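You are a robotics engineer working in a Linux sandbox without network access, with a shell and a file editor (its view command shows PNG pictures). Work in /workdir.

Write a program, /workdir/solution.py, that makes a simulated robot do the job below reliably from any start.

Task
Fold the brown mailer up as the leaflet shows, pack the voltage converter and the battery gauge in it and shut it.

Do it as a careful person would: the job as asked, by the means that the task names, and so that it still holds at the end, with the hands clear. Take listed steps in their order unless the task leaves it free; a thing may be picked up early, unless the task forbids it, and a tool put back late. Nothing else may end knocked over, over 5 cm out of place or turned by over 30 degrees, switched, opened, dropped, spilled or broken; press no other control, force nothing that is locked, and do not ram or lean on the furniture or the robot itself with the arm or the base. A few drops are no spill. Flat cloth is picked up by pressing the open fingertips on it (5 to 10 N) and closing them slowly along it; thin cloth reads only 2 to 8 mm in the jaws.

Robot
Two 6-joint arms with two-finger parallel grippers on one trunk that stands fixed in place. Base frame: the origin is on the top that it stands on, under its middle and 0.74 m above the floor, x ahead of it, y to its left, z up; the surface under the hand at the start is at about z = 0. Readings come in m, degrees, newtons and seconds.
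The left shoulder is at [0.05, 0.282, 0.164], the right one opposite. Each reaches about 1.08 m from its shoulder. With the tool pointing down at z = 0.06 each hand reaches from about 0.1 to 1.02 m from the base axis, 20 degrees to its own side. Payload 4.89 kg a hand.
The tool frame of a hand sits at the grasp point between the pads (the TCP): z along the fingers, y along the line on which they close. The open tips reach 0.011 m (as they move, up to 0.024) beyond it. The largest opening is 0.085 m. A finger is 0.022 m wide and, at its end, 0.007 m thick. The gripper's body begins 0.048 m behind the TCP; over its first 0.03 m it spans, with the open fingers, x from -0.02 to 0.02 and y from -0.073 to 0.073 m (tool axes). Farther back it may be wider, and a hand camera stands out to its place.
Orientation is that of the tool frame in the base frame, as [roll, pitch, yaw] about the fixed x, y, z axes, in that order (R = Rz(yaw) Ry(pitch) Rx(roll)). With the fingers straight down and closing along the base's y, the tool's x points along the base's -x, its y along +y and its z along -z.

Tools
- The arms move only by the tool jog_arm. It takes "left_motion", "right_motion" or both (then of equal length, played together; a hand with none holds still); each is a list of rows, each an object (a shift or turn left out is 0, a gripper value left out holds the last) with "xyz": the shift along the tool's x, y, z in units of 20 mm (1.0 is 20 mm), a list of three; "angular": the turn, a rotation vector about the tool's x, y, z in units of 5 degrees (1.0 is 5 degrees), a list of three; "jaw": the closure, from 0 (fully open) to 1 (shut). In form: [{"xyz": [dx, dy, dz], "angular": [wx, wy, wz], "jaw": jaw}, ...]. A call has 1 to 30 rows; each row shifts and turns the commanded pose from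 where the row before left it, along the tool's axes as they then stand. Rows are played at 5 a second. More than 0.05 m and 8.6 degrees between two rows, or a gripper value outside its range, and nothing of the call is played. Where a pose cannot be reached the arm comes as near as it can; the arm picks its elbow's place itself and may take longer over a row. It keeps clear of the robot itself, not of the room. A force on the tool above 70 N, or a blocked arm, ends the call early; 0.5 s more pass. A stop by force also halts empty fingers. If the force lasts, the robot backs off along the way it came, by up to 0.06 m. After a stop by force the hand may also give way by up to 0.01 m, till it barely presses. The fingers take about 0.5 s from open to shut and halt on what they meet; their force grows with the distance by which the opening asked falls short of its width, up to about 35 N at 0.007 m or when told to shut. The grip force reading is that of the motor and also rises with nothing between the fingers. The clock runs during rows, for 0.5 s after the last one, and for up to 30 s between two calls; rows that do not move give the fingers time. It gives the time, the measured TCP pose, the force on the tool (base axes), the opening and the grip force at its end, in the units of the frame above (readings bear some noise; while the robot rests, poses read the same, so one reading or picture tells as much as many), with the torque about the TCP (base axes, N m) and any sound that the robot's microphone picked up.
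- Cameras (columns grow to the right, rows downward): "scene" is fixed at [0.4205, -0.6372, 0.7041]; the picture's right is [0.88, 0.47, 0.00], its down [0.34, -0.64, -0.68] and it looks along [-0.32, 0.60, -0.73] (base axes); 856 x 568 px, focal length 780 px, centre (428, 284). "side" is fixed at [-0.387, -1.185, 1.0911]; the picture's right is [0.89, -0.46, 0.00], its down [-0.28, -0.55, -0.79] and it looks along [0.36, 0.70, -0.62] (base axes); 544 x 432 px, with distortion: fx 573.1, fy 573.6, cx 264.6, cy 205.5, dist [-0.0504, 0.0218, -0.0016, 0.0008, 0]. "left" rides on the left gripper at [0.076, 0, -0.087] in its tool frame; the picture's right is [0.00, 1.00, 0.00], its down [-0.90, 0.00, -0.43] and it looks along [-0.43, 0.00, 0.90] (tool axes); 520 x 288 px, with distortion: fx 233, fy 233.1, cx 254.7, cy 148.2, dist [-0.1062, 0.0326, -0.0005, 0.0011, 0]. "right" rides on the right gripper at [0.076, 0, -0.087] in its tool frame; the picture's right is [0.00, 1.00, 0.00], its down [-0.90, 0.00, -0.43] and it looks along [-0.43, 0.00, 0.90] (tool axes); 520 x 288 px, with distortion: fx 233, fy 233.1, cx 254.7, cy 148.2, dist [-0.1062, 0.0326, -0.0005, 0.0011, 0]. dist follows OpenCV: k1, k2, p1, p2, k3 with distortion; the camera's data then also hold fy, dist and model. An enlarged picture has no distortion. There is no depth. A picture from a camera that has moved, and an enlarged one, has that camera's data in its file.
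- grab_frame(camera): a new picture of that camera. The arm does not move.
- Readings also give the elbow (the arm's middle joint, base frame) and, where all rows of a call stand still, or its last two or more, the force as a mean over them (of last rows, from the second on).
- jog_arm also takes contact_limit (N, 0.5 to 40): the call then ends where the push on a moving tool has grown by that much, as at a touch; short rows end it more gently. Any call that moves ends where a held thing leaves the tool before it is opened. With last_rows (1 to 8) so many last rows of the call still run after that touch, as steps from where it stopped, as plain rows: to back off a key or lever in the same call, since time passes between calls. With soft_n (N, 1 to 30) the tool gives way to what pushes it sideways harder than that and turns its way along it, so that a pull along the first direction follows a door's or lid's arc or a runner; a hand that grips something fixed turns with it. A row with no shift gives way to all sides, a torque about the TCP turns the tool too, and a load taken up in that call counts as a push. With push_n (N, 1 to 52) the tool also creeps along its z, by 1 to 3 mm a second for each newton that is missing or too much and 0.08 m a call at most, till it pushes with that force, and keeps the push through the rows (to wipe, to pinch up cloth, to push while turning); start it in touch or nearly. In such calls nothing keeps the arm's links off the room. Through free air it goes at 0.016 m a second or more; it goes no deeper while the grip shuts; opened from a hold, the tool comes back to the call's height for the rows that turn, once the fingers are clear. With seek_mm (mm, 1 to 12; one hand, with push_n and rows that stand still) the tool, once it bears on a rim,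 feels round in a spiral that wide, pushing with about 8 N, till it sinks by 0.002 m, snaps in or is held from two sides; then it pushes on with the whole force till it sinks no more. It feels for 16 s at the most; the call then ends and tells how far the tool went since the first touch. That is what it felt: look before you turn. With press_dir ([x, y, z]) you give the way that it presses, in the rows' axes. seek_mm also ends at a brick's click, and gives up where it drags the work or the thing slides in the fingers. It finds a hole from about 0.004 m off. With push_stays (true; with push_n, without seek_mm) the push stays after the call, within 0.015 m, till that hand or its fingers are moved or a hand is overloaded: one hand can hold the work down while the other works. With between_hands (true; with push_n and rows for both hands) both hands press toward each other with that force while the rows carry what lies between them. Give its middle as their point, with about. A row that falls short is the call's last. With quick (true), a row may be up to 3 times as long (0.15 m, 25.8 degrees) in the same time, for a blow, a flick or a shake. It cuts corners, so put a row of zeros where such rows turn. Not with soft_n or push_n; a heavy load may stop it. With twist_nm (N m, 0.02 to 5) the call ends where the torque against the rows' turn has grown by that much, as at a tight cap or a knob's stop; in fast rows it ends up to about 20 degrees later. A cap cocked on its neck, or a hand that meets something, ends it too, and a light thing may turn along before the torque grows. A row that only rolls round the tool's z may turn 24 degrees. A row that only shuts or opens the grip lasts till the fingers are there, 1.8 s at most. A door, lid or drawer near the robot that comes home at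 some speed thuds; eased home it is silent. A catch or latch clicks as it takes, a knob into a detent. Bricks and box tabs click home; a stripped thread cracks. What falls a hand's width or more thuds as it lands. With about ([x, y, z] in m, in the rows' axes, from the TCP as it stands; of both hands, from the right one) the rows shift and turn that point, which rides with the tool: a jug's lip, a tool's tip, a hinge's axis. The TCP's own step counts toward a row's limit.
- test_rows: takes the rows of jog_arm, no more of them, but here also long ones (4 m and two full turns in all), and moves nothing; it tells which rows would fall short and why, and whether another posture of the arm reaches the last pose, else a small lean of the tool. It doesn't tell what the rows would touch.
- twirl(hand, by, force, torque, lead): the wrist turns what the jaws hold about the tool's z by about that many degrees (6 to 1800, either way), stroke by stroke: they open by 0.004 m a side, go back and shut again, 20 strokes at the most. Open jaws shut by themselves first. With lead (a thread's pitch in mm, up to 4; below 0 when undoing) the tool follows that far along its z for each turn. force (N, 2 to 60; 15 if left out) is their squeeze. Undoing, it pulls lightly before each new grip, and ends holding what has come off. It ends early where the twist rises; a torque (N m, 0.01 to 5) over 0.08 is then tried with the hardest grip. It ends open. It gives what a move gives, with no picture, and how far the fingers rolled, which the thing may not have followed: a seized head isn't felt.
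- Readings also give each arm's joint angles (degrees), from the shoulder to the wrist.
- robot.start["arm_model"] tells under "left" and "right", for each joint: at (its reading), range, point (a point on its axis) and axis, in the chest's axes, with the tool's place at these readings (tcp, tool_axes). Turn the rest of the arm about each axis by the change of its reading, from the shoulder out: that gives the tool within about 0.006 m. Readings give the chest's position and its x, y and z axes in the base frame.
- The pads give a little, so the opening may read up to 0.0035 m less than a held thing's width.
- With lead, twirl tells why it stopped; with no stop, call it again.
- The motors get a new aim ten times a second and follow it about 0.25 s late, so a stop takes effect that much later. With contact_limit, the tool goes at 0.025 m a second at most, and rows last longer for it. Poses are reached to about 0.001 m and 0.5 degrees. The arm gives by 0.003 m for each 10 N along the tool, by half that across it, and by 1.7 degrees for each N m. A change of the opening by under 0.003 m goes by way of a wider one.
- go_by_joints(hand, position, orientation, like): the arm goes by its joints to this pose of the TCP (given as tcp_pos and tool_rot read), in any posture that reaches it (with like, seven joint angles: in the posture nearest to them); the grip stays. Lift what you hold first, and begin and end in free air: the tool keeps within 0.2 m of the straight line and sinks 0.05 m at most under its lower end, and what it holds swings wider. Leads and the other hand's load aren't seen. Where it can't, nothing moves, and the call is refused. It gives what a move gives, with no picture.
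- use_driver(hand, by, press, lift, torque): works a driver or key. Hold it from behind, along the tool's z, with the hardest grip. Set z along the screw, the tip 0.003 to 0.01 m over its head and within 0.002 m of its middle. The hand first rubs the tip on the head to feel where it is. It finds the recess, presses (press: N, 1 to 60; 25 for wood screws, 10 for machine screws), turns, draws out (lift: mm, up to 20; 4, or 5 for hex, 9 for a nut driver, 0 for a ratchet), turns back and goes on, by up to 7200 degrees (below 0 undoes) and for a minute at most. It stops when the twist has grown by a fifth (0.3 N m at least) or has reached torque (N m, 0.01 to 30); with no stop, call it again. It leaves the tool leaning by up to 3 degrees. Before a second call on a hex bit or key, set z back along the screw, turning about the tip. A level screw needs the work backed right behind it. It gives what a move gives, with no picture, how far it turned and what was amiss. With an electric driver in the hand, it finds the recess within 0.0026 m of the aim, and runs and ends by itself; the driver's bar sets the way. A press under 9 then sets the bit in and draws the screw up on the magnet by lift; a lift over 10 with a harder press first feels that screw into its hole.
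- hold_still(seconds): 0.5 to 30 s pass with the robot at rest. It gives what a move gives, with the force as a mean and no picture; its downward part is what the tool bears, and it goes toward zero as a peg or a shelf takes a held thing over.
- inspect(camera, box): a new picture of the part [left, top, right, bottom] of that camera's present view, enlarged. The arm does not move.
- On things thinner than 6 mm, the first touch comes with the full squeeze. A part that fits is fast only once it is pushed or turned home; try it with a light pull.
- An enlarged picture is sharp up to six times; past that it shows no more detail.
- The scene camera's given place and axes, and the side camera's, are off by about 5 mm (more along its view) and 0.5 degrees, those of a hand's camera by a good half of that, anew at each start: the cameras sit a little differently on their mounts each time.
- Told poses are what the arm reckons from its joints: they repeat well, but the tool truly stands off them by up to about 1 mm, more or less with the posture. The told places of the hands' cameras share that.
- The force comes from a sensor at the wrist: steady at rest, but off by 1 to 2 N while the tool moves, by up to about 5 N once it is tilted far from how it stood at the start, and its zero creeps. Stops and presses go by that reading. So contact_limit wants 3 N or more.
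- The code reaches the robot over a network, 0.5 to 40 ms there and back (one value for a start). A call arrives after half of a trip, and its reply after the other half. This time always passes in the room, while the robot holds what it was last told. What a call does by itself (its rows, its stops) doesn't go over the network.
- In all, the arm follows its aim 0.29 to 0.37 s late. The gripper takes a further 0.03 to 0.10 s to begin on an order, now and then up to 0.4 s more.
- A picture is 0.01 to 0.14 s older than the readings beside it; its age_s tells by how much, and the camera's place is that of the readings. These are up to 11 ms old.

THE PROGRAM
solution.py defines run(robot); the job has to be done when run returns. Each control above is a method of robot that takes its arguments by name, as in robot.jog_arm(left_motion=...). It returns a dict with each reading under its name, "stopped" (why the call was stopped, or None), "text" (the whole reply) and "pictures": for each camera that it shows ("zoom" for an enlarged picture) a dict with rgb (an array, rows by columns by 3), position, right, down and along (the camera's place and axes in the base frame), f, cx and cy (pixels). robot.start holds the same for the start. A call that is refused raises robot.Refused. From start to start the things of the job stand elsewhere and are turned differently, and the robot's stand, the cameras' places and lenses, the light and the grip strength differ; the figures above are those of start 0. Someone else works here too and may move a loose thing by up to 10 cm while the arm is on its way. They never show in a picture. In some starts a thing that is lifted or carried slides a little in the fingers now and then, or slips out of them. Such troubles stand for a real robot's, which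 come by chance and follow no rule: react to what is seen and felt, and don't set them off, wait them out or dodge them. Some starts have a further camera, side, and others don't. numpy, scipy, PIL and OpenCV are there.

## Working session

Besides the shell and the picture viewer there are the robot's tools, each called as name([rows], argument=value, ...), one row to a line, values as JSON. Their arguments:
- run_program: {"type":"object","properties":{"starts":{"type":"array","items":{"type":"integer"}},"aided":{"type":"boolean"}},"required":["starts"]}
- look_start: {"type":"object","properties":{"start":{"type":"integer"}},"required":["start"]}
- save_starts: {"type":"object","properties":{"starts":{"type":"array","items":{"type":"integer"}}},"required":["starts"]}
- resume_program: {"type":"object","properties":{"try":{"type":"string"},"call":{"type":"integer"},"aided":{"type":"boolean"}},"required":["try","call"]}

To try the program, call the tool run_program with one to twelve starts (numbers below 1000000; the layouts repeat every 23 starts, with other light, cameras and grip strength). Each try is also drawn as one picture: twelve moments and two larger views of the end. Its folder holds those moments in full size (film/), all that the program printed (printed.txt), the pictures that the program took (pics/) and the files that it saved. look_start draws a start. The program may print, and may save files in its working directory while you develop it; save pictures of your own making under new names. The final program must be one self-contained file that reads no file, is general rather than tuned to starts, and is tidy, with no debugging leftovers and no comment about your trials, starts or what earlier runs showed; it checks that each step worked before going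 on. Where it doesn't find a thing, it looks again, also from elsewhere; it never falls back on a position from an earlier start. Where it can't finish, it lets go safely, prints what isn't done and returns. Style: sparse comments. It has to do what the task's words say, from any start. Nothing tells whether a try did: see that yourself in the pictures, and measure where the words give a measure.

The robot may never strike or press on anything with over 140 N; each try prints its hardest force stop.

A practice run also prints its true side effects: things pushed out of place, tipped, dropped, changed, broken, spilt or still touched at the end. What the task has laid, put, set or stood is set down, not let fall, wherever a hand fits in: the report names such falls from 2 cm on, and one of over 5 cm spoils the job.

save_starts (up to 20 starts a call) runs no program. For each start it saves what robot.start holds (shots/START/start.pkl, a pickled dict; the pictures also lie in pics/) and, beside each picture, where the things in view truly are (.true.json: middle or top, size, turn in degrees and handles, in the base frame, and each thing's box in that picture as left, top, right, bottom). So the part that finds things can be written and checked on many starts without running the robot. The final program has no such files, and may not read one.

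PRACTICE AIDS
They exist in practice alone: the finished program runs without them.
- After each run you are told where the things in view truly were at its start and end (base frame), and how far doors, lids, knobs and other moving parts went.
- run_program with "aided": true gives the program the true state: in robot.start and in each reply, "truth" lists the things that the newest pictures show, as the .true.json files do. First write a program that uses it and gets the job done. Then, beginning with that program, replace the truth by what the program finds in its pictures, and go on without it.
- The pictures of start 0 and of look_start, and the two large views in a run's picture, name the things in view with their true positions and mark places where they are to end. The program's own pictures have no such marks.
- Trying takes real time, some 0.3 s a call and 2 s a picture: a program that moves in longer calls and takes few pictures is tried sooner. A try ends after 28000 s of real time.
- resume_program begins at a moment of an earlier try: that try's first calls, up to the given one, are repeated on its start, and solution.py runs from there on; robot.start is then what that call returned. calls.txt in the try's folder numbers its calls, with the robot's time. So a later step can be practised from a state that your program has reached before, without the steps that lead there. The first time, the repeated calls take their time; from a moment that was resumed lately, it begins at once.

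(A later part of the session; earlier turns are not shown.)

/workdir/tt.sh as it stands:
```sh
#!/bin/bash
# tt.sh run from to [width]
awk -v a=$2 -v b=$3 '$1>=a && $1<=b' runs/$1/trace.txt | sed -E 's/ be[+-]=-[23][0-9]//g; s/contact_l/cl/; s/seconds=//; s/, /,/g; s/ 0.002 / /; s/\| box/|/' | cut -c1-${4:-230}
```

run_program(starts=[47,48,49,58,43,44,45,85], aided=true)

```text
start 47: the program ran to its end; ended at 1664 s after 543 calls; force stops 0; side effects: none; picture: runs/066_start47/film.png
truly, at the start (base frame, m): brown mailer middle [0.217, -0.124, 0.002], turned 110.0 degrees; voltage converter middle [0.095, 0.209, 0.012], turned -68.0 degrees; brown mailer inside top [0.214, -0.125, 0.003], turned 110.0 degrees; battery gauge middle [0.33, 0.281, 0.009], turned 140.0 degrees; brown mailer left front ear middle [0.328, -0.198, 0.002], turned to -0.0 degrees (shut 90.0, open 0.0); brown mailer front wall middle [0.293, -0.097, 0.002], turned to 0.0 degrees (shut 90.0, open 0.0); brown mailer left wall top middle [0.268, -0.266, 0.002], turned to -0.0 degrees (shut 90.0, open 0.0); brown mailer left outer wall middle [0.257, -0.235, 0.002], turned to -0.0 degrees (shut 90.0, open 0.0); brown mailer left inner wall middle [0.279, -0.296, 0.002], turned to -0.0 degrees (shut 90.0, open 0.0); brown mailer right front ear middle [0.256, 0.004, 0.002], turned to -0.0 degrees (shut 90.0, open 0.0)
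truly, at the end (base frame, m): brown mailer middle [0.344, 0.072, 0.002], turned 72.0 degrees; voltage converter middle [0.35, 0.101, 0.011], turned -16.0 degrees; brown mailer inside top [0.34, 0.074, 0.003], turned 72.0 degrees; battery gauge middle [0.331, 0.049, 0.012], turned -21.0 degrees
truly, parts that move: brown mailer left front ear turns from 90 (shut) to 0 (open) degrees: -0 at the start, -1.5 to 152.7 on the way, 89.4 at the end; brown mailer front wall turns from 90 (shut) to 0 (open) degrees: 0 at the start, 0 to 135.1 on the way, 89.1 at the end; brown mailer left wall top turns from 90 (shut) to 0 (open) degrees: -0 at the start, -0 to 87.3 on the way, 86.1 at the end; brown mailer left outer wall turns from 90 (shut) to 0 (open) degrees: -0 at the start, -2.3 to 90.4 on the way, 89.5 at the end; brown mailer left inner wall turns from 90 (shut) to 0 (open) degrees: -0 at the start, -0 to 109.3 on the way, 93.2 at the end; brown mailer right front ear turns from 90 (shut) to 0 (open) degrees: -0 at the start, -1.5 to 154.7 on the way, 89.4 at the end; brown mailer right inner wall turns from 90 (shut) to 0 (open) degrees: -0 at the start, -0 to 110.1 on the way, 97.3 at the end; brown mailer right wall top turns from 90 (shut) to 0 (open) degrees: -0 at the start, -0 to 82.8 on the way, 81.9 at the end
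DONE

start 48: the program ran to its end; ended at 879 s after 290 calls; force stops 0; side effects: none; picture: runs/066_start48/film.png
truly, at the start (base frame, m): brown mailer middle [0.159, -0.083, 0.002], turned 74.0 degrees; voltage converter middle [0.089, 0.209, 0.012], turned 3.0 degrees; brown mailer inside top [0.155, -0.082, 0.003], turned 74.0 degrees; battery gauge middle [0.221, 0.349, 0.009], turned 39.0 degrees; brass thumb nut middle [0.115, 0.962, 0.11], turned 90.0 degrees; burnt brushplate middle [0.1, 0.81, 0.008], turned 102.0 degrees; motor end cover middle [0.115, 1.0, 0.092], turned 90.0 degrees; brass thumb nut middle [0.115, 1.038, 0.11], turned 90.0 degrees
truly, at the end (base frame, m): brown mailer middle [0.276, 0.03, 0.002], turned -72.0 degrees; voltage converter middle [0.089, 0.209, 0.012], turned 3.0 degrees; brown mailer inside top [0.28, 0.031, 0.003], turned -72.0 degrees; battery gauge middle [0.221, 0.349, 0.009], turned 39.0 degrees; brown mailer left lid wing middle [0.299, 0.141, 0.111], turned to 0.6 degrees (shut 90.0, open 0.0); brown mailer left wall top middle [0.249, 0.111, 0.061], turned to 84.9 degrees (shut 90.0, open 0.0); blue parts tray middle [0.049, 0.225, 0.006], turned 110.0 degrees; brown mailer left outer wall middle [0.248, 0.114, 0.031], turned to 89.5 degrees (shut 90.0, open 0.0); brown mailer left front ear middle [0.221, 0.102, 0.03], turned to 89.4 degrees (shut 90.0, open 0.0); brown mailer left inner wall middle [0.251, 0.107, 0.032], turned to 94.4 degrees (shut 90.0, open 0.0); brown mailer left back ear middle [0.279, 0.121, 0.031], turned to 89.4 degrees (shut 90.0, open 0.0); brown mailer tuck flap middle [0.333, 0.049, 0.186], turned to -0.7 degrees (shut 90.0, open 0.0); brown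 mailer lid middle [0.33, 0.048, 0.11], turned to 1.1 degrees (shut 90.0, open 0.0); brown mailer front wall middle [0.226, 0.014, 0.031], turned to 88.7 degrees (shut 90.0, open 0.0); brown mailer back wall middle [0.327, 0.047, 0.031], turned to 86.7 degrees (shut 90.0, open 0.0); brown mailer right wall top middle [0.303, -0.051, 0.06], turned to 93.1 degrees (shut 90.0, open 0.0)
truly, parts that move: brown mailer right inner wall turns from 90 (shut) to 0 (open) degrees: 0 at the start, -0.5 to 110.9 on the way, 86.2 at the end; brown mailer right wall top turns from 90 (shut) to 0 (open) degrees: 0 at the start, -0.9 to 93.1 on the way, 93.1 at the end; brown mailer right outer wall turns from 90 (shut) to 0 (open) degrees: -0 at the start, -0 to 90 on the way, 89.5 at the end; brown mailer right front ear turns from 90 (shut) to 0 (open) degrees: -0 at the start, -0.8 to 152.1 on the way, 89.4 at the end; brown mailer right back ear turns from 90 (shut) to 0 (open) degrees: -0 at the start, -50.7 to 157 on the way, 89.4 at the end; brown mailer right lid wing turns from 90 (shut) to 0 (open) degrees: -0 at the start, -0 to -0 on the way, 0 at the end; brown mailer front wall turns from 90 (shut) to 0 (open) degrees: 0 at the start, 0 to 134.6 on the way, 88.7 at the end; brown mailer back wall turns from 90 (shut) to 0 (open) degrees: 0 at the start, 0 to 153.9 on the way, 86.7 at the end
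FAIL Cramped('the left hand finds no free way')

start 49: the program ran to its end; ended at 1255 s after 363 calls; force stops 0; side effects: none; picture: runs/066_start49/film.png
truly, at the start (base frame, m): brown mailer middle [0.226, -0.02, 0.002], turned 69.0 degrees; voltage converter middle [0.269, 0.182, 0.011], turned 172.0 degrees; brown mailer inside top [0.222, -0.019, 0.003], turned 69.0 degrees; battery gauge middle [0.224, 0.34, 0.009], turned -95.0 degrees; burnt brushplate middle [0.1, 0.81, 0.008], turned 102.0 degrees; brown mailer right front ear middle [0.339, 0.051, 0.002], turned to -0.0 degrees (shut 90.0, open 0.0); brown mailer front wall middle [0.301, -0.049, 0.002], turned to -0.0 degrees (shut 90.0, open 0.0); brown mailer right outer wall middle [0.268, 0.09, 0.002], turned to 0.0 degrees (shut 90.0, open 0.0); brown mailer right wall top middle [0.28, 0.121, 0.002], turned to -0.0 degrees (shut 90.0, open 0.0); brown mailer left front ear middle [0.262, -0.149, 0.002], turned to -0.0 degrees (shut 90.0, open 0.0); brown mailer right inner wall middle [0.292, 0.15, 0.002], turned to -0.0 degrees (shut 90.0, open 0.0)
truly, at the end (base frame, m): brown mailer middle [0.227, -0.138, 0.002], turned 9.0 degrees; voltage converter middle [0.28, 0.284, 0.008], turned 90.0 degrees; brown mailer inside top [0.227, -0.134, 0.003], turned 9.0 degrees; battery gauge middle [0.224, 0.34, 0.009], turned -95.0 degrees
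truly, parts that move: brown mailer right front ear turns from 90 (shut) to 0 (open) degrees: -0 at the start, -1.3 to -0 on the way, -0.9 at the end; brown mailer front wall turns from 90 (shut) to 0 (open) degrees: -0 at the start, -0 to 135 on the way, 72.2 at the end; brown mailer right outer wall turns from 90 (shut) to 0 (open) degrees: 0 at the start, -0.1 to 1.7 on the way, 0 at the end; brown mailer right wall top turns from 90 (shut) to 0 (open) degrees: -0 at the start, -0.1 to 0.6 on the way, 0 at the end; brown mailer left front ear turns from 90 (shut) to 0 (open) degrees: -0 at the start, -1.3 to -0 on the way, -0.9 at the end; brown mailer right inner wall turns from 90 (shut) to 0 (open) degrees: -0 at the start, -0 to 0.1 on the way, -0 at the end; brown mailer right back ear turns from 90 (shut) to 0 (open) degrees: 0 at the start, 0 to 0.5 on the way, 0.3 at the end; brown mailer right lid wing turns from 90 (shut) to 0 (open) degrees: 0 at the start, 0 to 0.7 on the way, 0.5 at the end
FAIL Trouble('folding the back wall did not work')

start 58: the program ran to its end; ended at 1801 s after 581 calls; force stops 0; side effects: none; picture: runs/066_start58/film.png
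truly, at the start (base frame, m): brown mailer middle [0.143, -0.165, 0.002], turned 104.0 degrees; voltage converter middle [0.242, 0.158, 0.008], turned 65.0 degrees; brown mailer inside top [0.139, -0.166, 0.003], turned 104.0 degrees; battery gauge middle [0.059, 0.246, 0.013], turned 22.0 degrees; brown mailer left front ear middle [0.247, -0.249, 0.002], turned to -0.0 degrees (shut 90.0, open 0.0); brown mailer front wall middle [0.221, -0.145, 0.002], turned to 0.0 degrees (shut 90.0, open 0.0); brown mailer left inner wall middle [0.188, -0.342, 0.002], turned to -0.0 degrees (shut 90.0, open 0.0); brown mailer left wall top middle [0.18, -0.311, 0.002], turned to -0.0 degrees (shut 90.0, open 0.0); brown mailer left outer wall middle [0.172, -0.279, 0.002], turned to -0.0 degrees (shut 90.0, open 0.0)
truly, at the end (base frame, m): brown mailer middle [0.25, 0.014, 0.002], turned -79.0 degrees; voltage converter middle [0.257, 0.024, 0.011], turned -171.0 degrees; brown mailer inside top [0.254, 0.015, 0.003], turned -79.0 degrees; battery gauge middle [0.267, -0.019, 0.012], turned 10.0 degrees; brown mailer right lid wing middle [0.284, -0.054, 0.099], turned to 98.3 degrees (shut 90.0, open 0.0); brown mailer right wall top middle [0.266, -0.07, 0.061], turned to 81.7 degrees (shut 90.0, open 0.0); brown mailer right inner wall middle [0.265, -0.066, 0.033], turned to 97.5 degrees (shut 90.0, open 0.0); brown mailer right outer wall middle [0.267, -0.073, 0.031], turned to 89.5 degrees (shut 90.0, open 0.0); brown mailer right back ear middle [0.298, -0.063, 0.032], turned to 89.4 degrees (shut 90.0, open 0.0); brown mailer right front ear middle [0.237, -0.075, 0.03], turned to 89.4 degrees (shut 90.0, open 0.0); brown mailer lid middle [0.29, 0.022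, 0.107], turned to 28.7 degrees (shut 90.0, open 0.0); brown mailer tuck flap middle [0.247, 0.014, 0.16], turned to 51.4 degrees (shut 90.0, open 0.0); brown mailer front wall middle [0.198, 0.004, 0.031], turned to 88.0 degrees (shut 90.0, open 0.0); brown mailer back wall middle [0.304, 0.025, 0.031], turned to 83.0 degrees (shut 90.0, open 0.0); brown mailer left lid wing middle [0.255, 0.095, 0.099], turned to 87.0 degrees (shut 90.0, open 0.0); brown mailer left wall top middle [0.234, 0.098, 0.061], turned to 85.8 degrees (shut 90.0, open 0.0)
truly, parts that move: brown mailer left front ear turns from 90 (shut) to 0 (open) degrees: -0 at the start, -1.2 to 150.4 on the way, 89.4 at the end; brown mailer front wall turns from 90 (shut) to 0 (open) degrees: 0 at the start, 0 to 134.9 on the way, 88 at the end; brown mailer left inner wall turns from 90 (shut) to 0 (open) degrees: -0 at the start, -0.4 to 110.1 on the way, 93.4 at the end; brown mailer left wall top turns from 90 (shut) to 0 (open) degrees: -0 at the start, -0.9 to 86 on the way, 85.8 at the end; brown mailer left outer wall turns from 90 (shut) to 0 (open) degrees: -0 at the start, -0 to 90.2 on the way, 89.5 at the end; brown mailer right inner wall turns from 90 (shut) to 0 (open) degrees: -0 at the start, -0 to 108.9 on the way, 97.5 at the end; brown mailer right front ear turns from 90 (shut) to 0 (open) degrees: -0 at the start, -1.2 to 151.2 on the way, 89.4 at the end; brown mailer right wall top turns from 90 (shut) to 0 (open) degrees: -0 at the start, -0 to 82.1 on the way, 81.7 at the end
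FAIL ValueError('Initial guess is outside of provided bounds')

start 43: the program ran to its end; ended at 1577 s after 540 calls; force stops 0; side effects: none; picture: runs/066_start43/film.png
truly, at the start (base frame, m): brown mailer middle [0.177, -0.098, 0.002], turned 58.0 degrees; voltage converter middle [0.283, 0.222, 0.008], turned 172.0 degrees; brown mailer inside top [0.173, -0.096, 0.003], turned 58.0 degrees; battery gauge middle [0.188, 0.358, 0.009], turned -164.0 degrees; brass thumb nut middle [0.115, 0.962, 0.11], turned 90.0 degrees; burnt brushplate middle [0.1, 0.81, 0.008], turned 102.0 degrees; motor end cover middle [0.115, 1.0, 0.092], turned 90.0 degrees; brass thumb nut middle [0.115, 1.038, 0.11], turned 90.0 degrees; brown mailer right front ear middle [0.301, -0.049, 0.002], turned to -0.0 degrees (shut 90.0, open 0.0); brown mailer right inner wall middle [0.273, 0.057, 0.002], turned to -0.0 degrees (shut 90.0, open 0.0); brown mailer right wall top middle [0.256, 0.03, 0.002], turned to -0.0 degrees (shut 90.0, open 0.0); brown mailer right outer wall middle [0.239, 0.002, 0.002], turned to -0.0 degrees (shut 90.0, open 0.0); brown mailer front wall middle [0.245, -0.141, 0.002], turned to 0.0 degrees (shut 90.0, open 0.0)
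truly, at the end (base frame, m): brown mailer middle [0.273, -0.016, 0.002], turned -116.0 degrees; voltage converter middle [0.267, -0.044, 0.011], turned -25.0 degrees; brown mailer inside top [0.277, -0.017, 0.003], turned -116.0 degrees; battery gauge middle [0.291, 0.008, 0.012], turned -26.0 degrees
truly, parts that move: brown mailer right front ear turns from 90 (shut) to 0 (open) degrees: -0 at the start, -1.7 to 152.6 on the way, 89.4 at the end; brown mailer right inner wall turns from 90 (shut) to 0 (open) degrees: -0 at the start, -0 to 109.8 on the way, 94 at the end; brown mailer right wall top turns from 90 (shut) to 0 (open) degrees: -0 at the start, -0 to 87.1 on the way, 85.3 at the end; brown mailer right outer wall turns from 90 (shut) to 0 (open) degrees: -0 at the start, -0 to 90.3 on the way, 89.5 at the end; brown mailer front wall turns from 90 (shut) to 0 (open) degrees: 0 at the start, 0 to 135.2 on the way, 89 at the end; brown mailer right back ear turns from 90 (shut) to 0 (open) degrees: 0 at the start, -47.7 to 157.2 on the way, 89.5 at the end; brown mailer right lid wing turns from 90 (shut) to 0 (open) degrees: 0 at the start, 0 to 158.4 on the way, 89 at the end; brown mailer back wall turns from 90 (shut) to 0 (open) degrees: -0 at the start, -0 to 153 on the way, 91.3 at the end
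DONE

start 44: the program ran to its end; ended at 2117 s after 676 calls; force stops 0; side effects: none; picture: runs/066_start44/film.png
truly, at the start (base frame, m): brown mailer middle [0.105, -0.155, 0.002], turned 107.0 degrees; voltage converter middle [0.03, 0.184, 0.012], turned 119.0 degrees; brown mailer inside top [0.101, -0.156, 0.003], turned 107.0 degrees; battery gauge middle [0.243, 0.271, 0.009], turned -134.0 degrees; brown mailer left front ear middle [0.213, -0.234, 0.002], turned to -0.0 degrees (shut 90.0, open 0.0)
truly, at the end (base frame, m): brown mailer middle [0.228, -0.118, 0.002], turned -164.0 degrees; voltage converter middle [0.2, -0.132, 0.011], turned -73.0 degrees; brown mailer inside top [0.229, -0.122, 0.003], turned -164.0 degrees; battery gauge middle [0.256, -0.116, 0.012], turned -74.0 degrees; brown mailer left outer wall middle [0.313, -0.094, 0.031], turned to 89.5 degrees (shut 90.0, open 0.0); brown mailer left inner wall middle [0.307, -0.096, 0.032], turned to 93.4 degrees (shut 90.0, open 0.0); brown mailer left back ear middle [0.318, -0.122, 0.029], turned to 89.5 degrees (shut 90.0, open 0.0); brown mailer left lid wing middle [0.303, -0.098, 0.037], turned to 89.5 degrees (shut 90.0, open 0.0); brown mailer left front ear middle [0.301, -0.063, 0.032], turned to 89.4 degrees (shut 90.0, open 0.0); brown mailer left wall top middle [0.31, -0.094, 0.061], turned to 85.9 degrees (shut 90.0, open 0.0); brown mailer lid middle [0.228, -0.118, 0.058], turned to 91.3 degrees (shut 90.0, open 0.0); brown mailer tuck flap middle [0.215, -0.071, 0.03], turned to 88.1 degrees (shut 90.0, open 0.0); brown mailer back wall middle [0.242, -0.167, 0.031], turned to 91.3 degrees (shut 90.0, open 0.0); brown mailer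 front wall middle [0.213, -0.065, 0.031], turned to 83.2 degrees (shut 90.0, open 0.0); brown mailer right lid wing middle [0.155, -0.141, 0.037], turned to 90.3 degrees (shut 90.0, open 0.0); brown mailer right inner wall middle [0.15, -0.141, 0.032], turned to 93.2 degrees (shut 90.0, open 0.0)
truly, parts that move: brown mailer left front ear turns from 90 (shut) to 0 (open) degrees: -0 at the start, -0.1 to 150.5 on the way, 89.4 at the end; brown mailer right front ear turns from 90 (shut) to 0 (open) degrees: 0 at the start, -0.2 to 152.9 on the way, 89.4 at the end; brown mailer front wall turns from 90 (shut) to 0 (open) degrees: 0 at the start, 0 to 134.2 on the way, 83.2 at the end; brown mailer right outer wall turns from 90 (shut) to 0 (open) degrees: 0 at the start, -7.6 to 90.4 on the way, 89.5 at the end; brown mailer right wall top turns from 90 (shut) to 0 (open) degrees: 0 at the start, -0.3 to 87.4 on the way, 86.1 at the end; brown mailer right inner wall turns from 90 (shut) to 0 (open) degrees: 0 at the start, 0 to 111 on the way, 93.2 at the end; brown mailer right back ear turns from 90 (shut) to 0 (open) degrees: 0 at the start, -50.3 to 157.3 on the way, 89.5 at the end; brown mailer left outer wall turns from 90 (shut) to 0 (open) degrees: -0 at the start, -0.3 to 90.3 on the way, 89.5 at the end
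FAIL RuntimeError('the hand met nothing on its way down')

start 45: the program ran to its end; ended at 1748 s after 548 calls; force stops 0; side effects: none; picture: runs/066_start45/film.png
truly, at the start (base frame, m): brown mailer middle [0.15, -0.104, 0.002], turned 94.0 degrees; voltage converter middle [0.103, 0.265, 0.012], turned -39.0 degrees; brown mailer inside top [0.146, -0.105, 0.003], turned 94.0 degrees; battery gauge middle [0.234, 0.169, 0.009], turned -101.0 degrees; brown mailer left front ear middle [0.236, -0.206, 0.002], turned to -0.0 degrees (shut 90.0, open 0.0); brown mailer front wall middle [0.231, -0.099, 0.002], turned to 0.0 degrees (shut 90.0, open 0.0); brown mailer right front ear middle [0.222, 0.008, 0.002], turned to -0.0 degrees (shut 90.0, open 0.0)
truly, at the end (base frame, m): brown mailer middle [0.298, 0.019, 0.002], turned -81.0 degrees; voltage converter middle [0.302, 0.042, 0.011], turned -172.0 degrees; brown mailer inside top [0.302, 0.019, 0.003], turned -81.0 degrees; battery gauge middle [0.309, -0.008, 0.012], turned -171.0 degrees
truly, parts that move: brown mailer left front ear turns from 90 (shut) to 0 (open) degrees: -0 at the start, -0.9 to 151.1 on the way, 89.4 at the end; brown mailer front wall turns from 90 (shut) to 0 (open) degrees: 0 at the start, 0 to 134.7 on the way, 88.6 at the end; brown mailer right front ear turns from 90 (shut) to 0 (open) degrees: -0 at the start, -0.9 to 151.9 on the way, 89.4 at the end; brown mailer right inner wall turns from 90 (shut) to 0 (open) degrees: -0 at the start, -0 to 110.2 on the way, 94.6 at the end; brown mailer right wall top turns from 90 (shut) to 0 (open) degrees: -0 at the start, -0 to 85.9 on the way, 84.6 at the end; brown mailer right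 outer wall turns from 90 (shut) to 0 (open) degrees: -0 at the start, -0.1 to 90 on the way, 89.5 at the end; brown mailer right back ear turns from 90 (shut) to 0 (open) degrees: 0 at the start, -52.6 to 156 on the way, 89.5 at the end; brown mailer back wall turns from 90 (shut) to 0 (open) degrees: -0 at the start, -0 to 154.5 on the way, 91.3 at the end
FAIL RuntimeError('the hands find no room to work')

start 85: the program ran to its end; ended at 1368 s after 367 calls; force stops 0; side effects: post tray was pushed out of place; picture: runs/066_start85/film.png
truly, at the start (base frame, m): brown mailer middle [0.14, 0.082, 0.002], turned -101.0 degrees; voltage converter middle [0.01, -0.227, 0.008], turned 84.0 degrees; brown mailer inside top [0.144, 0.082, 0.003], turned -101.0 degrees; battery gauge middle [0.012, -0.129, 0.009], turned 178.0 degrees; mailer leaflet middle [0.496, 0.099, 0.134], turned -88.0 degrees; brown mailer tuck flap middle [0.372, 0.036, 0.002], turned to -0.1 degrees (shut 90.0, open 0.0); brown mailer left lid wing middle [0.317, 0.148, 0.002], turned to 0.0 degrees (shut 90.0, open 0.0); brown mailer lid middle [0.297, 0.051, 0.002], turned to 0.0 degrees (shut 90.0, open 0.0); blue parts tray middle [0.191, -0.259, 0.006], turned -59.0 degrees
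truly, at the end (base frame, m): brown mailer middle [0.305, 0.152, 0.002], turned 100.0 degrees; voltage converter middle [-0.017, -0.218, 0.008], turned 90.0 degrees; brown mailer inside top [0.301, 0.151, 0.003], turned 100.0 degrees; battery gauge middle [0.22, -0.498, 0.009], turned 71.0 degrees; brown mailer right lid wing middle [0.244, 0.241, 0.11], turned to 0.2 degrees (shut 90.0, open 0.0); brown mailer right front ear middle [0.347, 0.268, 0.028], turned to -1.0 degrees (shut 90.0, open 0.0); brown mailer tuck flap middle [0.266, 0.145, 0.186], turned to 1.2 degrees (shut 90.0, open 0.0); brown mailer right inner wall middle [0.273, 0.332, 0.002], turned to 0.3 degrees (shut 90.0, open 0.0); mailer leaflet middle [0.52, 0.137, 0.133], turned -97.0 degrees
truly, parts that move: brown mailer tuck flap turns from 90 (shut) to 0 (open) degrees: -0.1 at the start, -0.1 to 1.3 on the way, 1.2 at the end; brown mailer left lid wing turns from 90 (shut) to 0 (open) degrees: 0 at the start, 0 to 0.6 on the way, 0.3 at the end; brown mailer lid turns from 90 (shut) to 0 (open) degrees: 0 at the start, -2.6 to 5.1 on the way, -0.5 at the end; brown mailer left back ear turns from 90 (shut) to 0 (open) degrees: 0 at the start, -58 to 0.1 on the way, -31.9 at the end; brown mailer left wall top turns from 90 (shut) to 0 (open) degrees: 0 at the start, 0 to 0.4 on the way, 0.1 at the end; brown mailer left outer wall turns from 90 (shut) to 0 (open) degrees: 0 at the start, -0.1 to 0.2 on the way, -0.1 at the end; brown mailer left inner wall turns from 90 (shut) to 0 (open) degrees: 0 at the start, 0 to 0 on the way, 0 at the end; brown mailer back wall turns from 90 (shut) to 0 (open) degrees: 0 at the start, -0.1 to 156.1 on the way, 93.8 at the end
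FAIL RuntimeError('the hands find no room to work')
```

```bash
cd /workdir; for r in 48 49 58; do echo "== $r"; ./lg.sh 066_start$r 0 170; done
```

```text
== 48
[26] survey err 1.0 -0.7 0.3 agree 0.23 leaf [ -0.12 0.01 186. ] [-0.35 0.35] things 2 ; [26] P r0 r20 73,0 ; [59] P l1 r19 61,9 ; [82] P l1 r13 4,72 ; [108] slide ; [125] P l-1 r18 9,20 ; [153] slide
[168] seen err 0.2 -2.9 -0.5 moved -0 -1 0 agree 0.33 | true | est ; [168] P l-1 r18 4,0,0,0,0,6 ; [221] slide ; [236] P r1 r18 4,0,0,0,0,6
[290] ["left hand OOR: row 22 (row 22: the arm would meet the robot's body; short by 0.019 m and 7.0 degrees)"]
left [0.1822, 0.2704, 0.1561] [-158.8, 23.1, 47.8] elbow [-0.148, 0.42, 0.535]
right [0.4604, -0.4698, 0.3812] [-179.7, 0.1, -179.8] elbow [-0.0351, -0.365, 0.5749]
packing: a hand cannot reach its place
travel:447 < travel:1427 < park:1431 < clear_off:1550 < do:1953
[290] FAIL Cramped('the left hand finds no free way') front=89 back=87 o+=90 t+=93 i+=86 fe+=89 be+=89 o-=90 fe-=89 be-=89
== 49
[23] survey err 1.0 -0.7 0.1 agree 0.25 leaf [ -0.11 -0.03 182. ] [-0.302 0.35 ] things 2 ; [35] P l0 r20 40,0 ; [69] P l1 r20 73,6 ; [90] slide ; [104] P r-1 r17 0,48
[131] seen err 0.3 -0.7 -0.2 moved 1 -0 0 agree 0.30 | true floor=-13 back=12 | est floor=-24 front=64 back=19 ; [131] P r-1 r11 6,20
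[158] seen err -0.1 -0.3 -0.2 moved -0 6 -1 agree 0.21 | true floor=-14 front=80 back=14 lid=16 be+=0 be-=0 | est front=98 lid=0  ; [158] slide
folding the back wall: the fingers did not close on the card
[173] seen err 0.1 -0.7 -0.2 moved -0 -0 -0 agree 0.30 | true front=75 lid=16 be+=0 be-=0 | est floor=-24 front=62 back=32 lid=0  ; [173] slide
[189] seen err 0.9 -1.2 -0.1 moved 1 -6 -0 agree 0.24 | true floor=-15 front=72 back=15 lid=16 be+=0 be-=0 | est floor=-24 front=59 back=32 lid=0  ; [189] P l1 r13 4,28
[219] seen err 1.1 0.6 0.6 moved 1 -1 1 agree 0.27 | true back=14 lid=17 be+=0 be-=0 | est back=24 lid=0  ; [219] P l1 r13 8,28
[248] seen err 1.4 0.5 0.5 moved 2 -1 1 agree 0.26 | true back=15 lid=18 be+=0 be-=0 | est back=26 lid=0  ; [248] P l1 r13 8,28
[277] seen err 1.7 0.4 0.4 moved 2 -1 0 agree 0.27 | true back=16 lid=19 be+=0 be-=0 | est back=28 lid=0  ; [277] P l1 r13 8,28
[305] seen err 1.1 0.3 0.2 moved 2 -1 0 agree 0.27 | true back=16 lid=19 be+=0 be-=0 | est back=28 lid=0  ; [305] P l1 r13 8,28
[335] seen err 1.2 0.3 0.1 moved 2 -1 0 agree 0.27 | true back=17 lid=20 be+=0 be-=0 | est back=28 lid=0  ; [335] P l1 r12 8,28
[363] seen err 1.5 0.5 -0.1 moved 2 -1 0 agree 0.27 | true back=17 lid=20 be+=0 be-=0 | est back=29 lid=0 
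do:1957 < do:2105 < run:2111
[363] FAIL Trouble('folding the back wall did not work') front=72 back=17 lid=20
== 58
[26] survey err 0.1 -0.4 0.2 agree 0.27 leaf [ -0.13 0.01 172. ] [-0.322 0.302] things 2 ; [41] P l0 r20 56,0 ; [73] P r-1 r19 108,6 ; [94] slide ; [111] P l1 r20 4,63 ; [141] slide ; [158] P r1 r20 11,28 ; [181] slide ; [214] P l-1 r3 6,0,0,0,0,11 ; [270] slide ; [285] P r1 r18 4,0,0,0,0,6 ; [341] P l0 r7 3
[372] stock [[0.056, 0.248]] [-23]
[397] seen err 0.3 -2.1 0.4 moved 0 -2 0 agree 0.38 | true | est ; [397] P l0 r4 0
[428] stock [] [-23, 27] ; [436] P r1 r18 0,0 ; [463] slide ; [478] P l-1 r13 2,2
[502] seen err 0.4 -0.4 0.4 moved -4 -2 1 agree 0.38 | true lid=12 w-=87 | est back=91 lid=0 ; [502] P r1 r10 4,0
[523] seen err 0.8 -1.2 -0.7 moved 1 -1 -1 agree 0.39 | true back=83 lid=11 w+=98 | est back=90 lid=0 ; [523] P l-1 r10 6,2
[554] seen err 0.3 -1.7 -0.1 moved -0 -1 0 agree 0.40 | true back=83 lid=12 | est back=89 lid=0 flap=43 ; [554] P l-1 r8 2,0,2,0
shutting the lid: the lid jams
[578] seen err 0.8 0.8 -0.5 moved 2 -5 1 agree 0.40 | true back=83 lid=29 flap=51 | est back=90 lid=17 flap=58 ; [578] P l-1 r8 2,0,2,0
least_squares:901 < inner:696 < refine:678 < fit_mailer:708 < find_mailer:719
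[581] FAIL ValueError('Initial guess is outside of provided bounds') front=88 back=83 lid=29 flap=51 o+=90 fe+=89 be+=89 w+=98 o-=90 fe-=89 be-=89 w-=87
```

```bash
cd /workdir; for r in 44 45 85; do echo "== $r"; ./lg.sh 066_start$r 0 170; done
```

```text
== 44
[19] survey err -0.2 -1.1 0.1 agree 0.25 leaf [ -0.15 -0.17 174. ] [-0.294 0.302] things 2 ; [19] P l0 r19 1,0 ; [49] P l1 r14 128,3
[71] seen err -0.4 -2.0 0.3 moved -1 -2 0 agree 0.27 | true | est ; [71] slide ; [87] P l1 r20 4,58
[113] seen err 2.1 0.9 0.2 moved 2 -1 1 agree 0.32 | true | est ; [113] slide ; [128] P l-1 r14 0,20 ; [153] slide
[186] seen err 0.5 2.4 -0.0 moved 0 0 0 agree 0.26 | true | est  ; [186] slide ; [204] P l-1 r15 4,0,0,0,0,6 ; [259] slide ; [276] P l1 r13 0,1,1,0,0,0 ; [330] P l0 r6 0
[361] stock [[0.244, 0.272]] [23] ; [361] P l0 r6 1
packing: a thing does not lie where it was
[398] stock [[-0.096, 0.078]] [23] ; [398] P l0 r6 1
[437] stock [[0.22, 0.328]] [23] ; [458] P l0 r4 1
[487] stock [] [23, -28] ; [494] P l1 r16 0,0 ; [516] slide ; [533] P r-1 r15 4,0 ; [554] slide ; [568] P r-1 r18 4,2 ; [593] slide ; [608] P l-1 r8 5,0,10,0
[635] seen err -2.5 -0.7 0.2 moved 4 10 -5 agree 0.43 | true front=83 | est ; [635] slide
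shutting the lid: the mailer does not lie where it was ; [649] slide
shutting the lid: the hand met nothing on its way down ; [661] slide
shutting the lid: the mailer does not lie where it was ; [672] slide
logged:2103 < do:1948 < do:2105 < run:2111
[676] FAIL RuntimeError('the hand met nothing on its way down') front=83 back=91 lid=91 flap=88 o+=90 fe+=89 be+=90 w+=90 o-=90 fe-=89 be-=90 w-=90
== 45
[24] survey err -0.5 -0.6 -0.4 agree 0.23 leaf [ -0.12 -0.03 174. ] [-0.35 0.35] things 2 ; [38] P l0 r19 1,0 ; [69] P r-1 r14 24,6 ; [91] slide ; [108] P l-1 r20 5,53 ; [133] slide ; [147] P l-1 r13 8,20 ; [178] slide ; [193] P l-1 r18 4,0,0,0,0,6 ; [249] slide ; [265] P r1 r18 4,0,0,0,0,6
[324] seen err 0.9 -2.0 0.2 moved 2 -0 0 agree 0.35 | true | est ; [324] P l0 r4 0
[332] ['the left upper arm leant on something, up to 5 N']
left [0.2358, 0.0611, 0.1116] [179.8, -39.8, 28.3] elbow [0.069, 0.3801, 0.587]
right [0.4606, -0.4693, 0.3803] [180.0, -0.1, -180.0] elbow [-0.034, -0.366, 0.575]
[355] stock [[0.26, 0.3]] [-22] ; [355] P l0 r4 0
[385] stock [] [-22, 29] ; [391] P r1 r17 2,0
[412] seen err 0.3 -2.0 -0.0 moved -0 -1 -0 agree 0.38 | true | est ; [412] slide ; [427] P l-1 r20 4,0 ; [451] P r1 r19 4,2 ; [480] P r1 r8 2,0,10,0
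[508] seen err 1.9 -1.2 0.2 moved -0 -2 0 agree 0.44 | true | est flap=69
shutting the lid: the hands find no room to work
[514] seen err 1.6 -0.7 0.4 moved 2 -1 0 agree 0.45 | true flap=88 | est flap=72
shutting the lid: the hands find no room to work
[521] seen err 1.6 -1.0 0.2 moved 2 -1 0 agree 0.42 | true flap=88 | est flap=64
shutting the lid: the hands find no room to work
[531] seen err 1.7 -1.0 0.4 moved 2 -1 0 agree 0.44 | true flap=88 | est flap=72
shutting the lid: the hands find no room to work
[540] seen err 1.7 -0.8 0.3 moved 2 -1 0 agree 0.44 | true flap=88 | est flap=66
shutting the lid: the hands find no room to work
[548] seen err 1.8 -1.0 0.1 moved 2 -1 0 agree 0.43 | true flap=88 | est flap=72
logged:2103 < do:1948 < do:2105 < run:2111
[548] FAIL RuntimeError('the hands find no room to work') front=89 back=91 lid=91 flap=88 o+=90 fe+=89 be+=90 w+=89 o-=90 fe-=89 be-=90 w-=90
== 85
[24] survey err 0.6 -0.3 -0.2 agree 0.26 leaf [0.4 0.09 2. ] [-0.05 0.622] things 2 ; [38] slide
[60] seen err 1.2 0.1 0.3 moved 21 -44 14 agree 0.33 | true | est ; [60] slide
[82] seen err 0.9 0.6 0.1 moved -31 -30 -12 agree 0.32 | true | est ; [82] slide
[105] seen err 0.3 0.1 -0.4 moved 37 -25 12 agree 0.33 | true | est ; [105] slide
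[125] seen err 0.7 -0.3 -0.2 moved -28 -74 -18 agree 0.31 | true | est ; [125] slide
[147] seen err 1.0 -0.7 0.3 moved 12 -25 9 agree 0.32 | true | est
prying up the front wall: the hands find no room to work ; [157] slide
[180] seen err 1.2 0.3 -0.4 moved -19 -12 -7 agree 0.30 | true | est ; [180] P l0 r15 0,0 ; [211] P l1 r12 60,3 ; [232] slide ; [249] P l-1 r14 0,48 ; [276] slide ; [309] P l1 r10 10,20
rolling the ends: the hands find no room to work
logged:2103 < do:1948 < do:2105 < run:2111
[367] FAIL RuntimeError('the hands find no room to work') front=70 back=94
```

```bash
cd /workdir; ./tt.sh 066_start49 104 150 210; sed -n '/^\[104\]/,/^\[158\]/p' runs/066_start49/log.txt | cut -c1-200
```

```text
104 295 j R=21  | 0.305 -0.079 94.0 0 front=80
105 302 j R=19  | r [-35.4,-64.6,103.8] o30.4 F[-0.2,0.2,0.6] | 0.305 -0.079 94.0 0 front=80
107 306 j R=10 cl=12  | r [-34.3,-59.8,48.3] o30.4 F[-0.7,0.1,0.2] | 0.305 -0.079 94.0 0 front=80
108 308 j R=2  | r [-34.1,-57.7,48.6] o2.9 F[-0.1,0.6,1.4] | 0.307 -0.079 94.0 0 front=83
109 313 j L=25  | l [68.5,93.9,61.2] o0.0 F[0.9,-1.3,2.5] | r [-34.1,-57.7,48.6] o2.9 F[0.1,0.1,1.8] | 0.307 -0.079 94.0 0 front=83
110 314 j L=1  | l [68.6,93.4,60.2] o0.0 F[0.9,-0.6,2.4] | r [-34.0,-56.8,48.6] o2.9 F[-0.2,0.1,0.8] | 0.308 -0.079 94.0 0 front=83
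111 315 j L=1  | l [67.9,92.5,37.6] o0.0 F[1.0,-0.6,2.8] | r [-34.0,-56.7,48.6] o2.9 F[0.3,0.6,1.0] | 0.308 -0.079 94.0 0 front=83
112 317 j L=8 cl=4.0 STOP | l [68.2,92.6,28.6] o0.0 F[0.6,-1.0,3.5] | r [-34.0,-56.8,48.6] o2.9 F[0.4,-0.1,0.3] | 0.308 -0.079 94.0 0 front=83
113 319 j L=6 push_n=25 push_stay=True  | l [68.2,92.9,27.1] o0.0 F[3.5,0.8,24.7] | r [-34.0,-56.8,48.7] o2.9 F[0.6,0.1,0.5] | 0.308 -0.079 94.0 0 front=83
114 324 j R=23  | l [69.1,92.3,27.2] o0.0 F[2.3,0.7,25.0] | r [-33.1,28.2,117.9] o3.2 F[2.6,1.9,-1.1] | 0.296 -0.081 0.034 94.0 39 front=98 back=39
115 327 h 2  | l [69.1,92.3,27.2] o0.0 F[2.4,0.6,24.7] | r [-33.1,27.9,117.8] o3.2 F[-0.9,2.0,-1.3] | 0.296 -0.081 0.034 94.0 39 front=98 o+=2 back=38
116 330 j R=15  | l [68.9,91.8,27.1] o0.0 F[2.1,1.0,24.2] | r [-34.0,-34.0,83.7] o2.9 F[-0.1,0.4,1.7] | 0.307 -0.08 0.005 94.0 4 front=98 back=4
117 332 j L=3  | l [86.9,109.1,67.0] o0.0 F[1.0,-0.9,2.6] | r [-34.0,-33.9,83.4] o2.9 F[-0.0,0.8,0.3] | 0.307 -0.08 0.005 94.0 4 front=98 back=12
118 333 j R=2  | l [86.6,108.2,67.2] o0.0 F[1.0,-0.8,2.5] | r [-34.1,-34.7,83.4] o29.9 F[-0.1,0.8,0.2] | 0.305 -0.08 0.013 94.0 13 front=80 back=12
119 334 j R=3  | l [86.6,108.2,67.2] o0.0 F[0.9,-0.7,2.5] | r [-34.0,-22.4,136.5] o29.9 F[-0.5,0.7,-0.5] | 0.305 -0.08 0.013 94.0 13 front=80 back=12
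120 340 j L=24  | r [-34.0,-22.4,136.4] o29.9 F[-0.7,1.3,-0.2] | 0.305 -0.08 0.013 94.0 13 front=80 back=12
121 340 j L=1  | r [-34.0,-22.4,136.4] o29.9 F[-0.7,1.4,-0.1] | 0.305 -0.08 0.013 94.0 13 front=80 back=12
122 345 j R=19  | 0.305 -0.08 0.013 94.0 13 front=80 back=12
123 346 j R=1  | 0.305 -0.08 0.013 94.0 13 front=80 back=12
124 350 j L=20  | l [73.9,-22.4,269.9] o85.3 F[-0.6,-0.4,1.5] | 0.305 -0.08 0.013 94.0 13 front=80 back=12
125 351 j L=1  | l [73.8,-22.2,268.1] o85.3 F[-1.1,-0.5,1.7] | 0.305 -0.08 0.013 94.0 13 front=80 back=12
127 356 j L=20  | 0.305 -0.08 0.013 94.0 13 front=80 back=12
128 357 j L=1  | 0.305 -0.08 0.013 94.0 13 front=80 back=12
129 362 j R=21  | r [-71.2,-22.0,267.4] o85.3 F[0.4,-0.0,0.0] | 0.305 -0.08 0.013 94.0 13 front=80 back=12
131 367 j R=21  | 0.305 -0.08 0.013 94.0 13 front=80 back=12
132 376 j L=21  | l [153.4,0.6,85.8] o0.0 F[-1.0,-1.4,2.7] | 0.305 -0.08 0.013 94.0 13 front=80 back=12
133 377 j L=1  | l [151.3,-1.9,87.0] o0.0 F[-0.7,-1.1,2.2] | 0.305 -0.08 0.013 94.0 13 front=80 back=12
135 380 j L=2  | l [151.7,-1.8,37.3] o0.0 F[-0.9,-1.5,3.3] | 0.306 -0.08 0.009 94.0 8 front=80 back=12
136 381 j L=8 cl=4.0 STOP | l [151.6,-1.3,29.2] o0.0 F[-0.6,-1.3,4.0] | 0.307 -0.08 94.0 0 front=80 back=12
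137 383 j L=6 push_n=35 push_stay=True  | l [151.7,-1.2,28.3] o0.0 F[3.6,1.9,35.8] | 0.307 -0.08 94.0 0 front=80 back=12
138 390 j R=26  | l [151.7,-1.3,28.3] o0.0 F[0.9,3.3,33.1] | r [1.2,288.7,69.1] o0.0 F[-0.8,1.4,-0.3] | 0.307 -0.08 94.0 0 front=80 back=12
139 393 j R=13  | l [151.5,-0.6,28.3] o0.0 F[3.9,-4.6,33.7] | r [3.4,241.8,137.6] o0.0 F[-5.5,12.0,6.8] | 0.313 -0.079 95.0 0 front=80 back=21 lid=14 flap=13
140 400 j R=30  | l [151.5,-0.5,28.3] o0.0 F[3.0,-6.0,33.4] | r [-0.8,-14.5,124.6] o0.0 F[-0.2,0.4,0.6] | 0.313 -0.079 95.0 0 front=80 back=13 lid=16 flap=13
141 402 j R=8  | l [151.4,-0.5,28.3] o0.0 F[3.0,-5.7,33.8] | r [0.7,45.7,63.4] o0.0 F[0.2,0.8,0.3] | 0.313 -0.079 95.0 0 front=80 back=13 lid=16 flap=13
142 404 j R=9  | l [151.4,-0.4,28.3] o0.0 F[2.9,-5.7,33.9] | r [0.1,24.1,41.7] o0.0 F[0.1,0.7,0.5] | 0.313 -0.079 95.0 0 front=80 back=13 lid=16 flap=13
143 425 h 20  | l [152.3,-0.3,28.3] o0.0 F[2.2,-5.1,34.2] | r [1.1,24.0,41.9] o0.0 F[0.0,0.1,0.3] | 0.313 -0.08 95.0 0 front=80 back=13 lid=16 flap=13
144 428 j R=10  | l [152.3,-0.3,28.3] o0.0 F[1.6,-5.4,34.2] | r [2.3,102.6,75.1] o0.0 F[-0.7,1.8,-0.5] | 0.313 -0.08 95.0 0 front=80 back=13 lid=16
145 429 j L=3  | l [176.0,2.1,66.0] o0.0 F[-1.4,-1.3,2.6] | r [1.6,101.5,74.5] o0.0 F[-0.3,1.9,-0.8] | 0.311 -0.079 0.014 95.0 13 front=80 back=14 lid=16
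146 434 j L=21  | r [1.5,101.7,74.6] o0.0 F[-0.6,2.3,-0.9] | 0.311 -0.079 0.014 95.0 14 front=80 back=14 lid=16
147 435 j L=1  | r [1.5,101.7,74.6] o0.0 F[-0.4,2.0,-0.9] | 0.311 -0.079 0.014 95.0 14 front=80 back=14 lid=16
148 442 j R=24  | 0.311 -0.079 0.014 95.0 14 front=80 back=14 lid=16
149 442 j R=1  | 0.311 -0.079 0.014 95.0 14 front=80 back=14 lid=16
150 447 j L=20  | l [107.1,-41.8,278.5] o84.7 F[-2.1,-1.2,2.0] | 0.311 -0.079 0.014 95.0 14 front=80 back=14 lid=16
[104] t=295   seen err 0.3 -1.7 0.0  moved 0 -1 0 agree 0.31 | true  | est 
[104] t=295   plan right -1 room 17 [0, 48] cpu 9
[131] t=367   seen err 0.3 -0.7 -0.2  moved 1 -0 0 agree 0.30 | true floor=-13 back=12 | est floor=-24 front=64 back=19
[131] t=367 folding the back wall
[131] t=367   plan right -1 room 11 [6, 20] cpu 1
[158] t=465   seen err -0.1 -0.3 -0.2  moved -0 6 -1 agree 0.21 | true floor=-14 front=80 back=14 lid=16 be+=0 be-=0 | est front=98 lid=0 be+=-33 be-=-33
```

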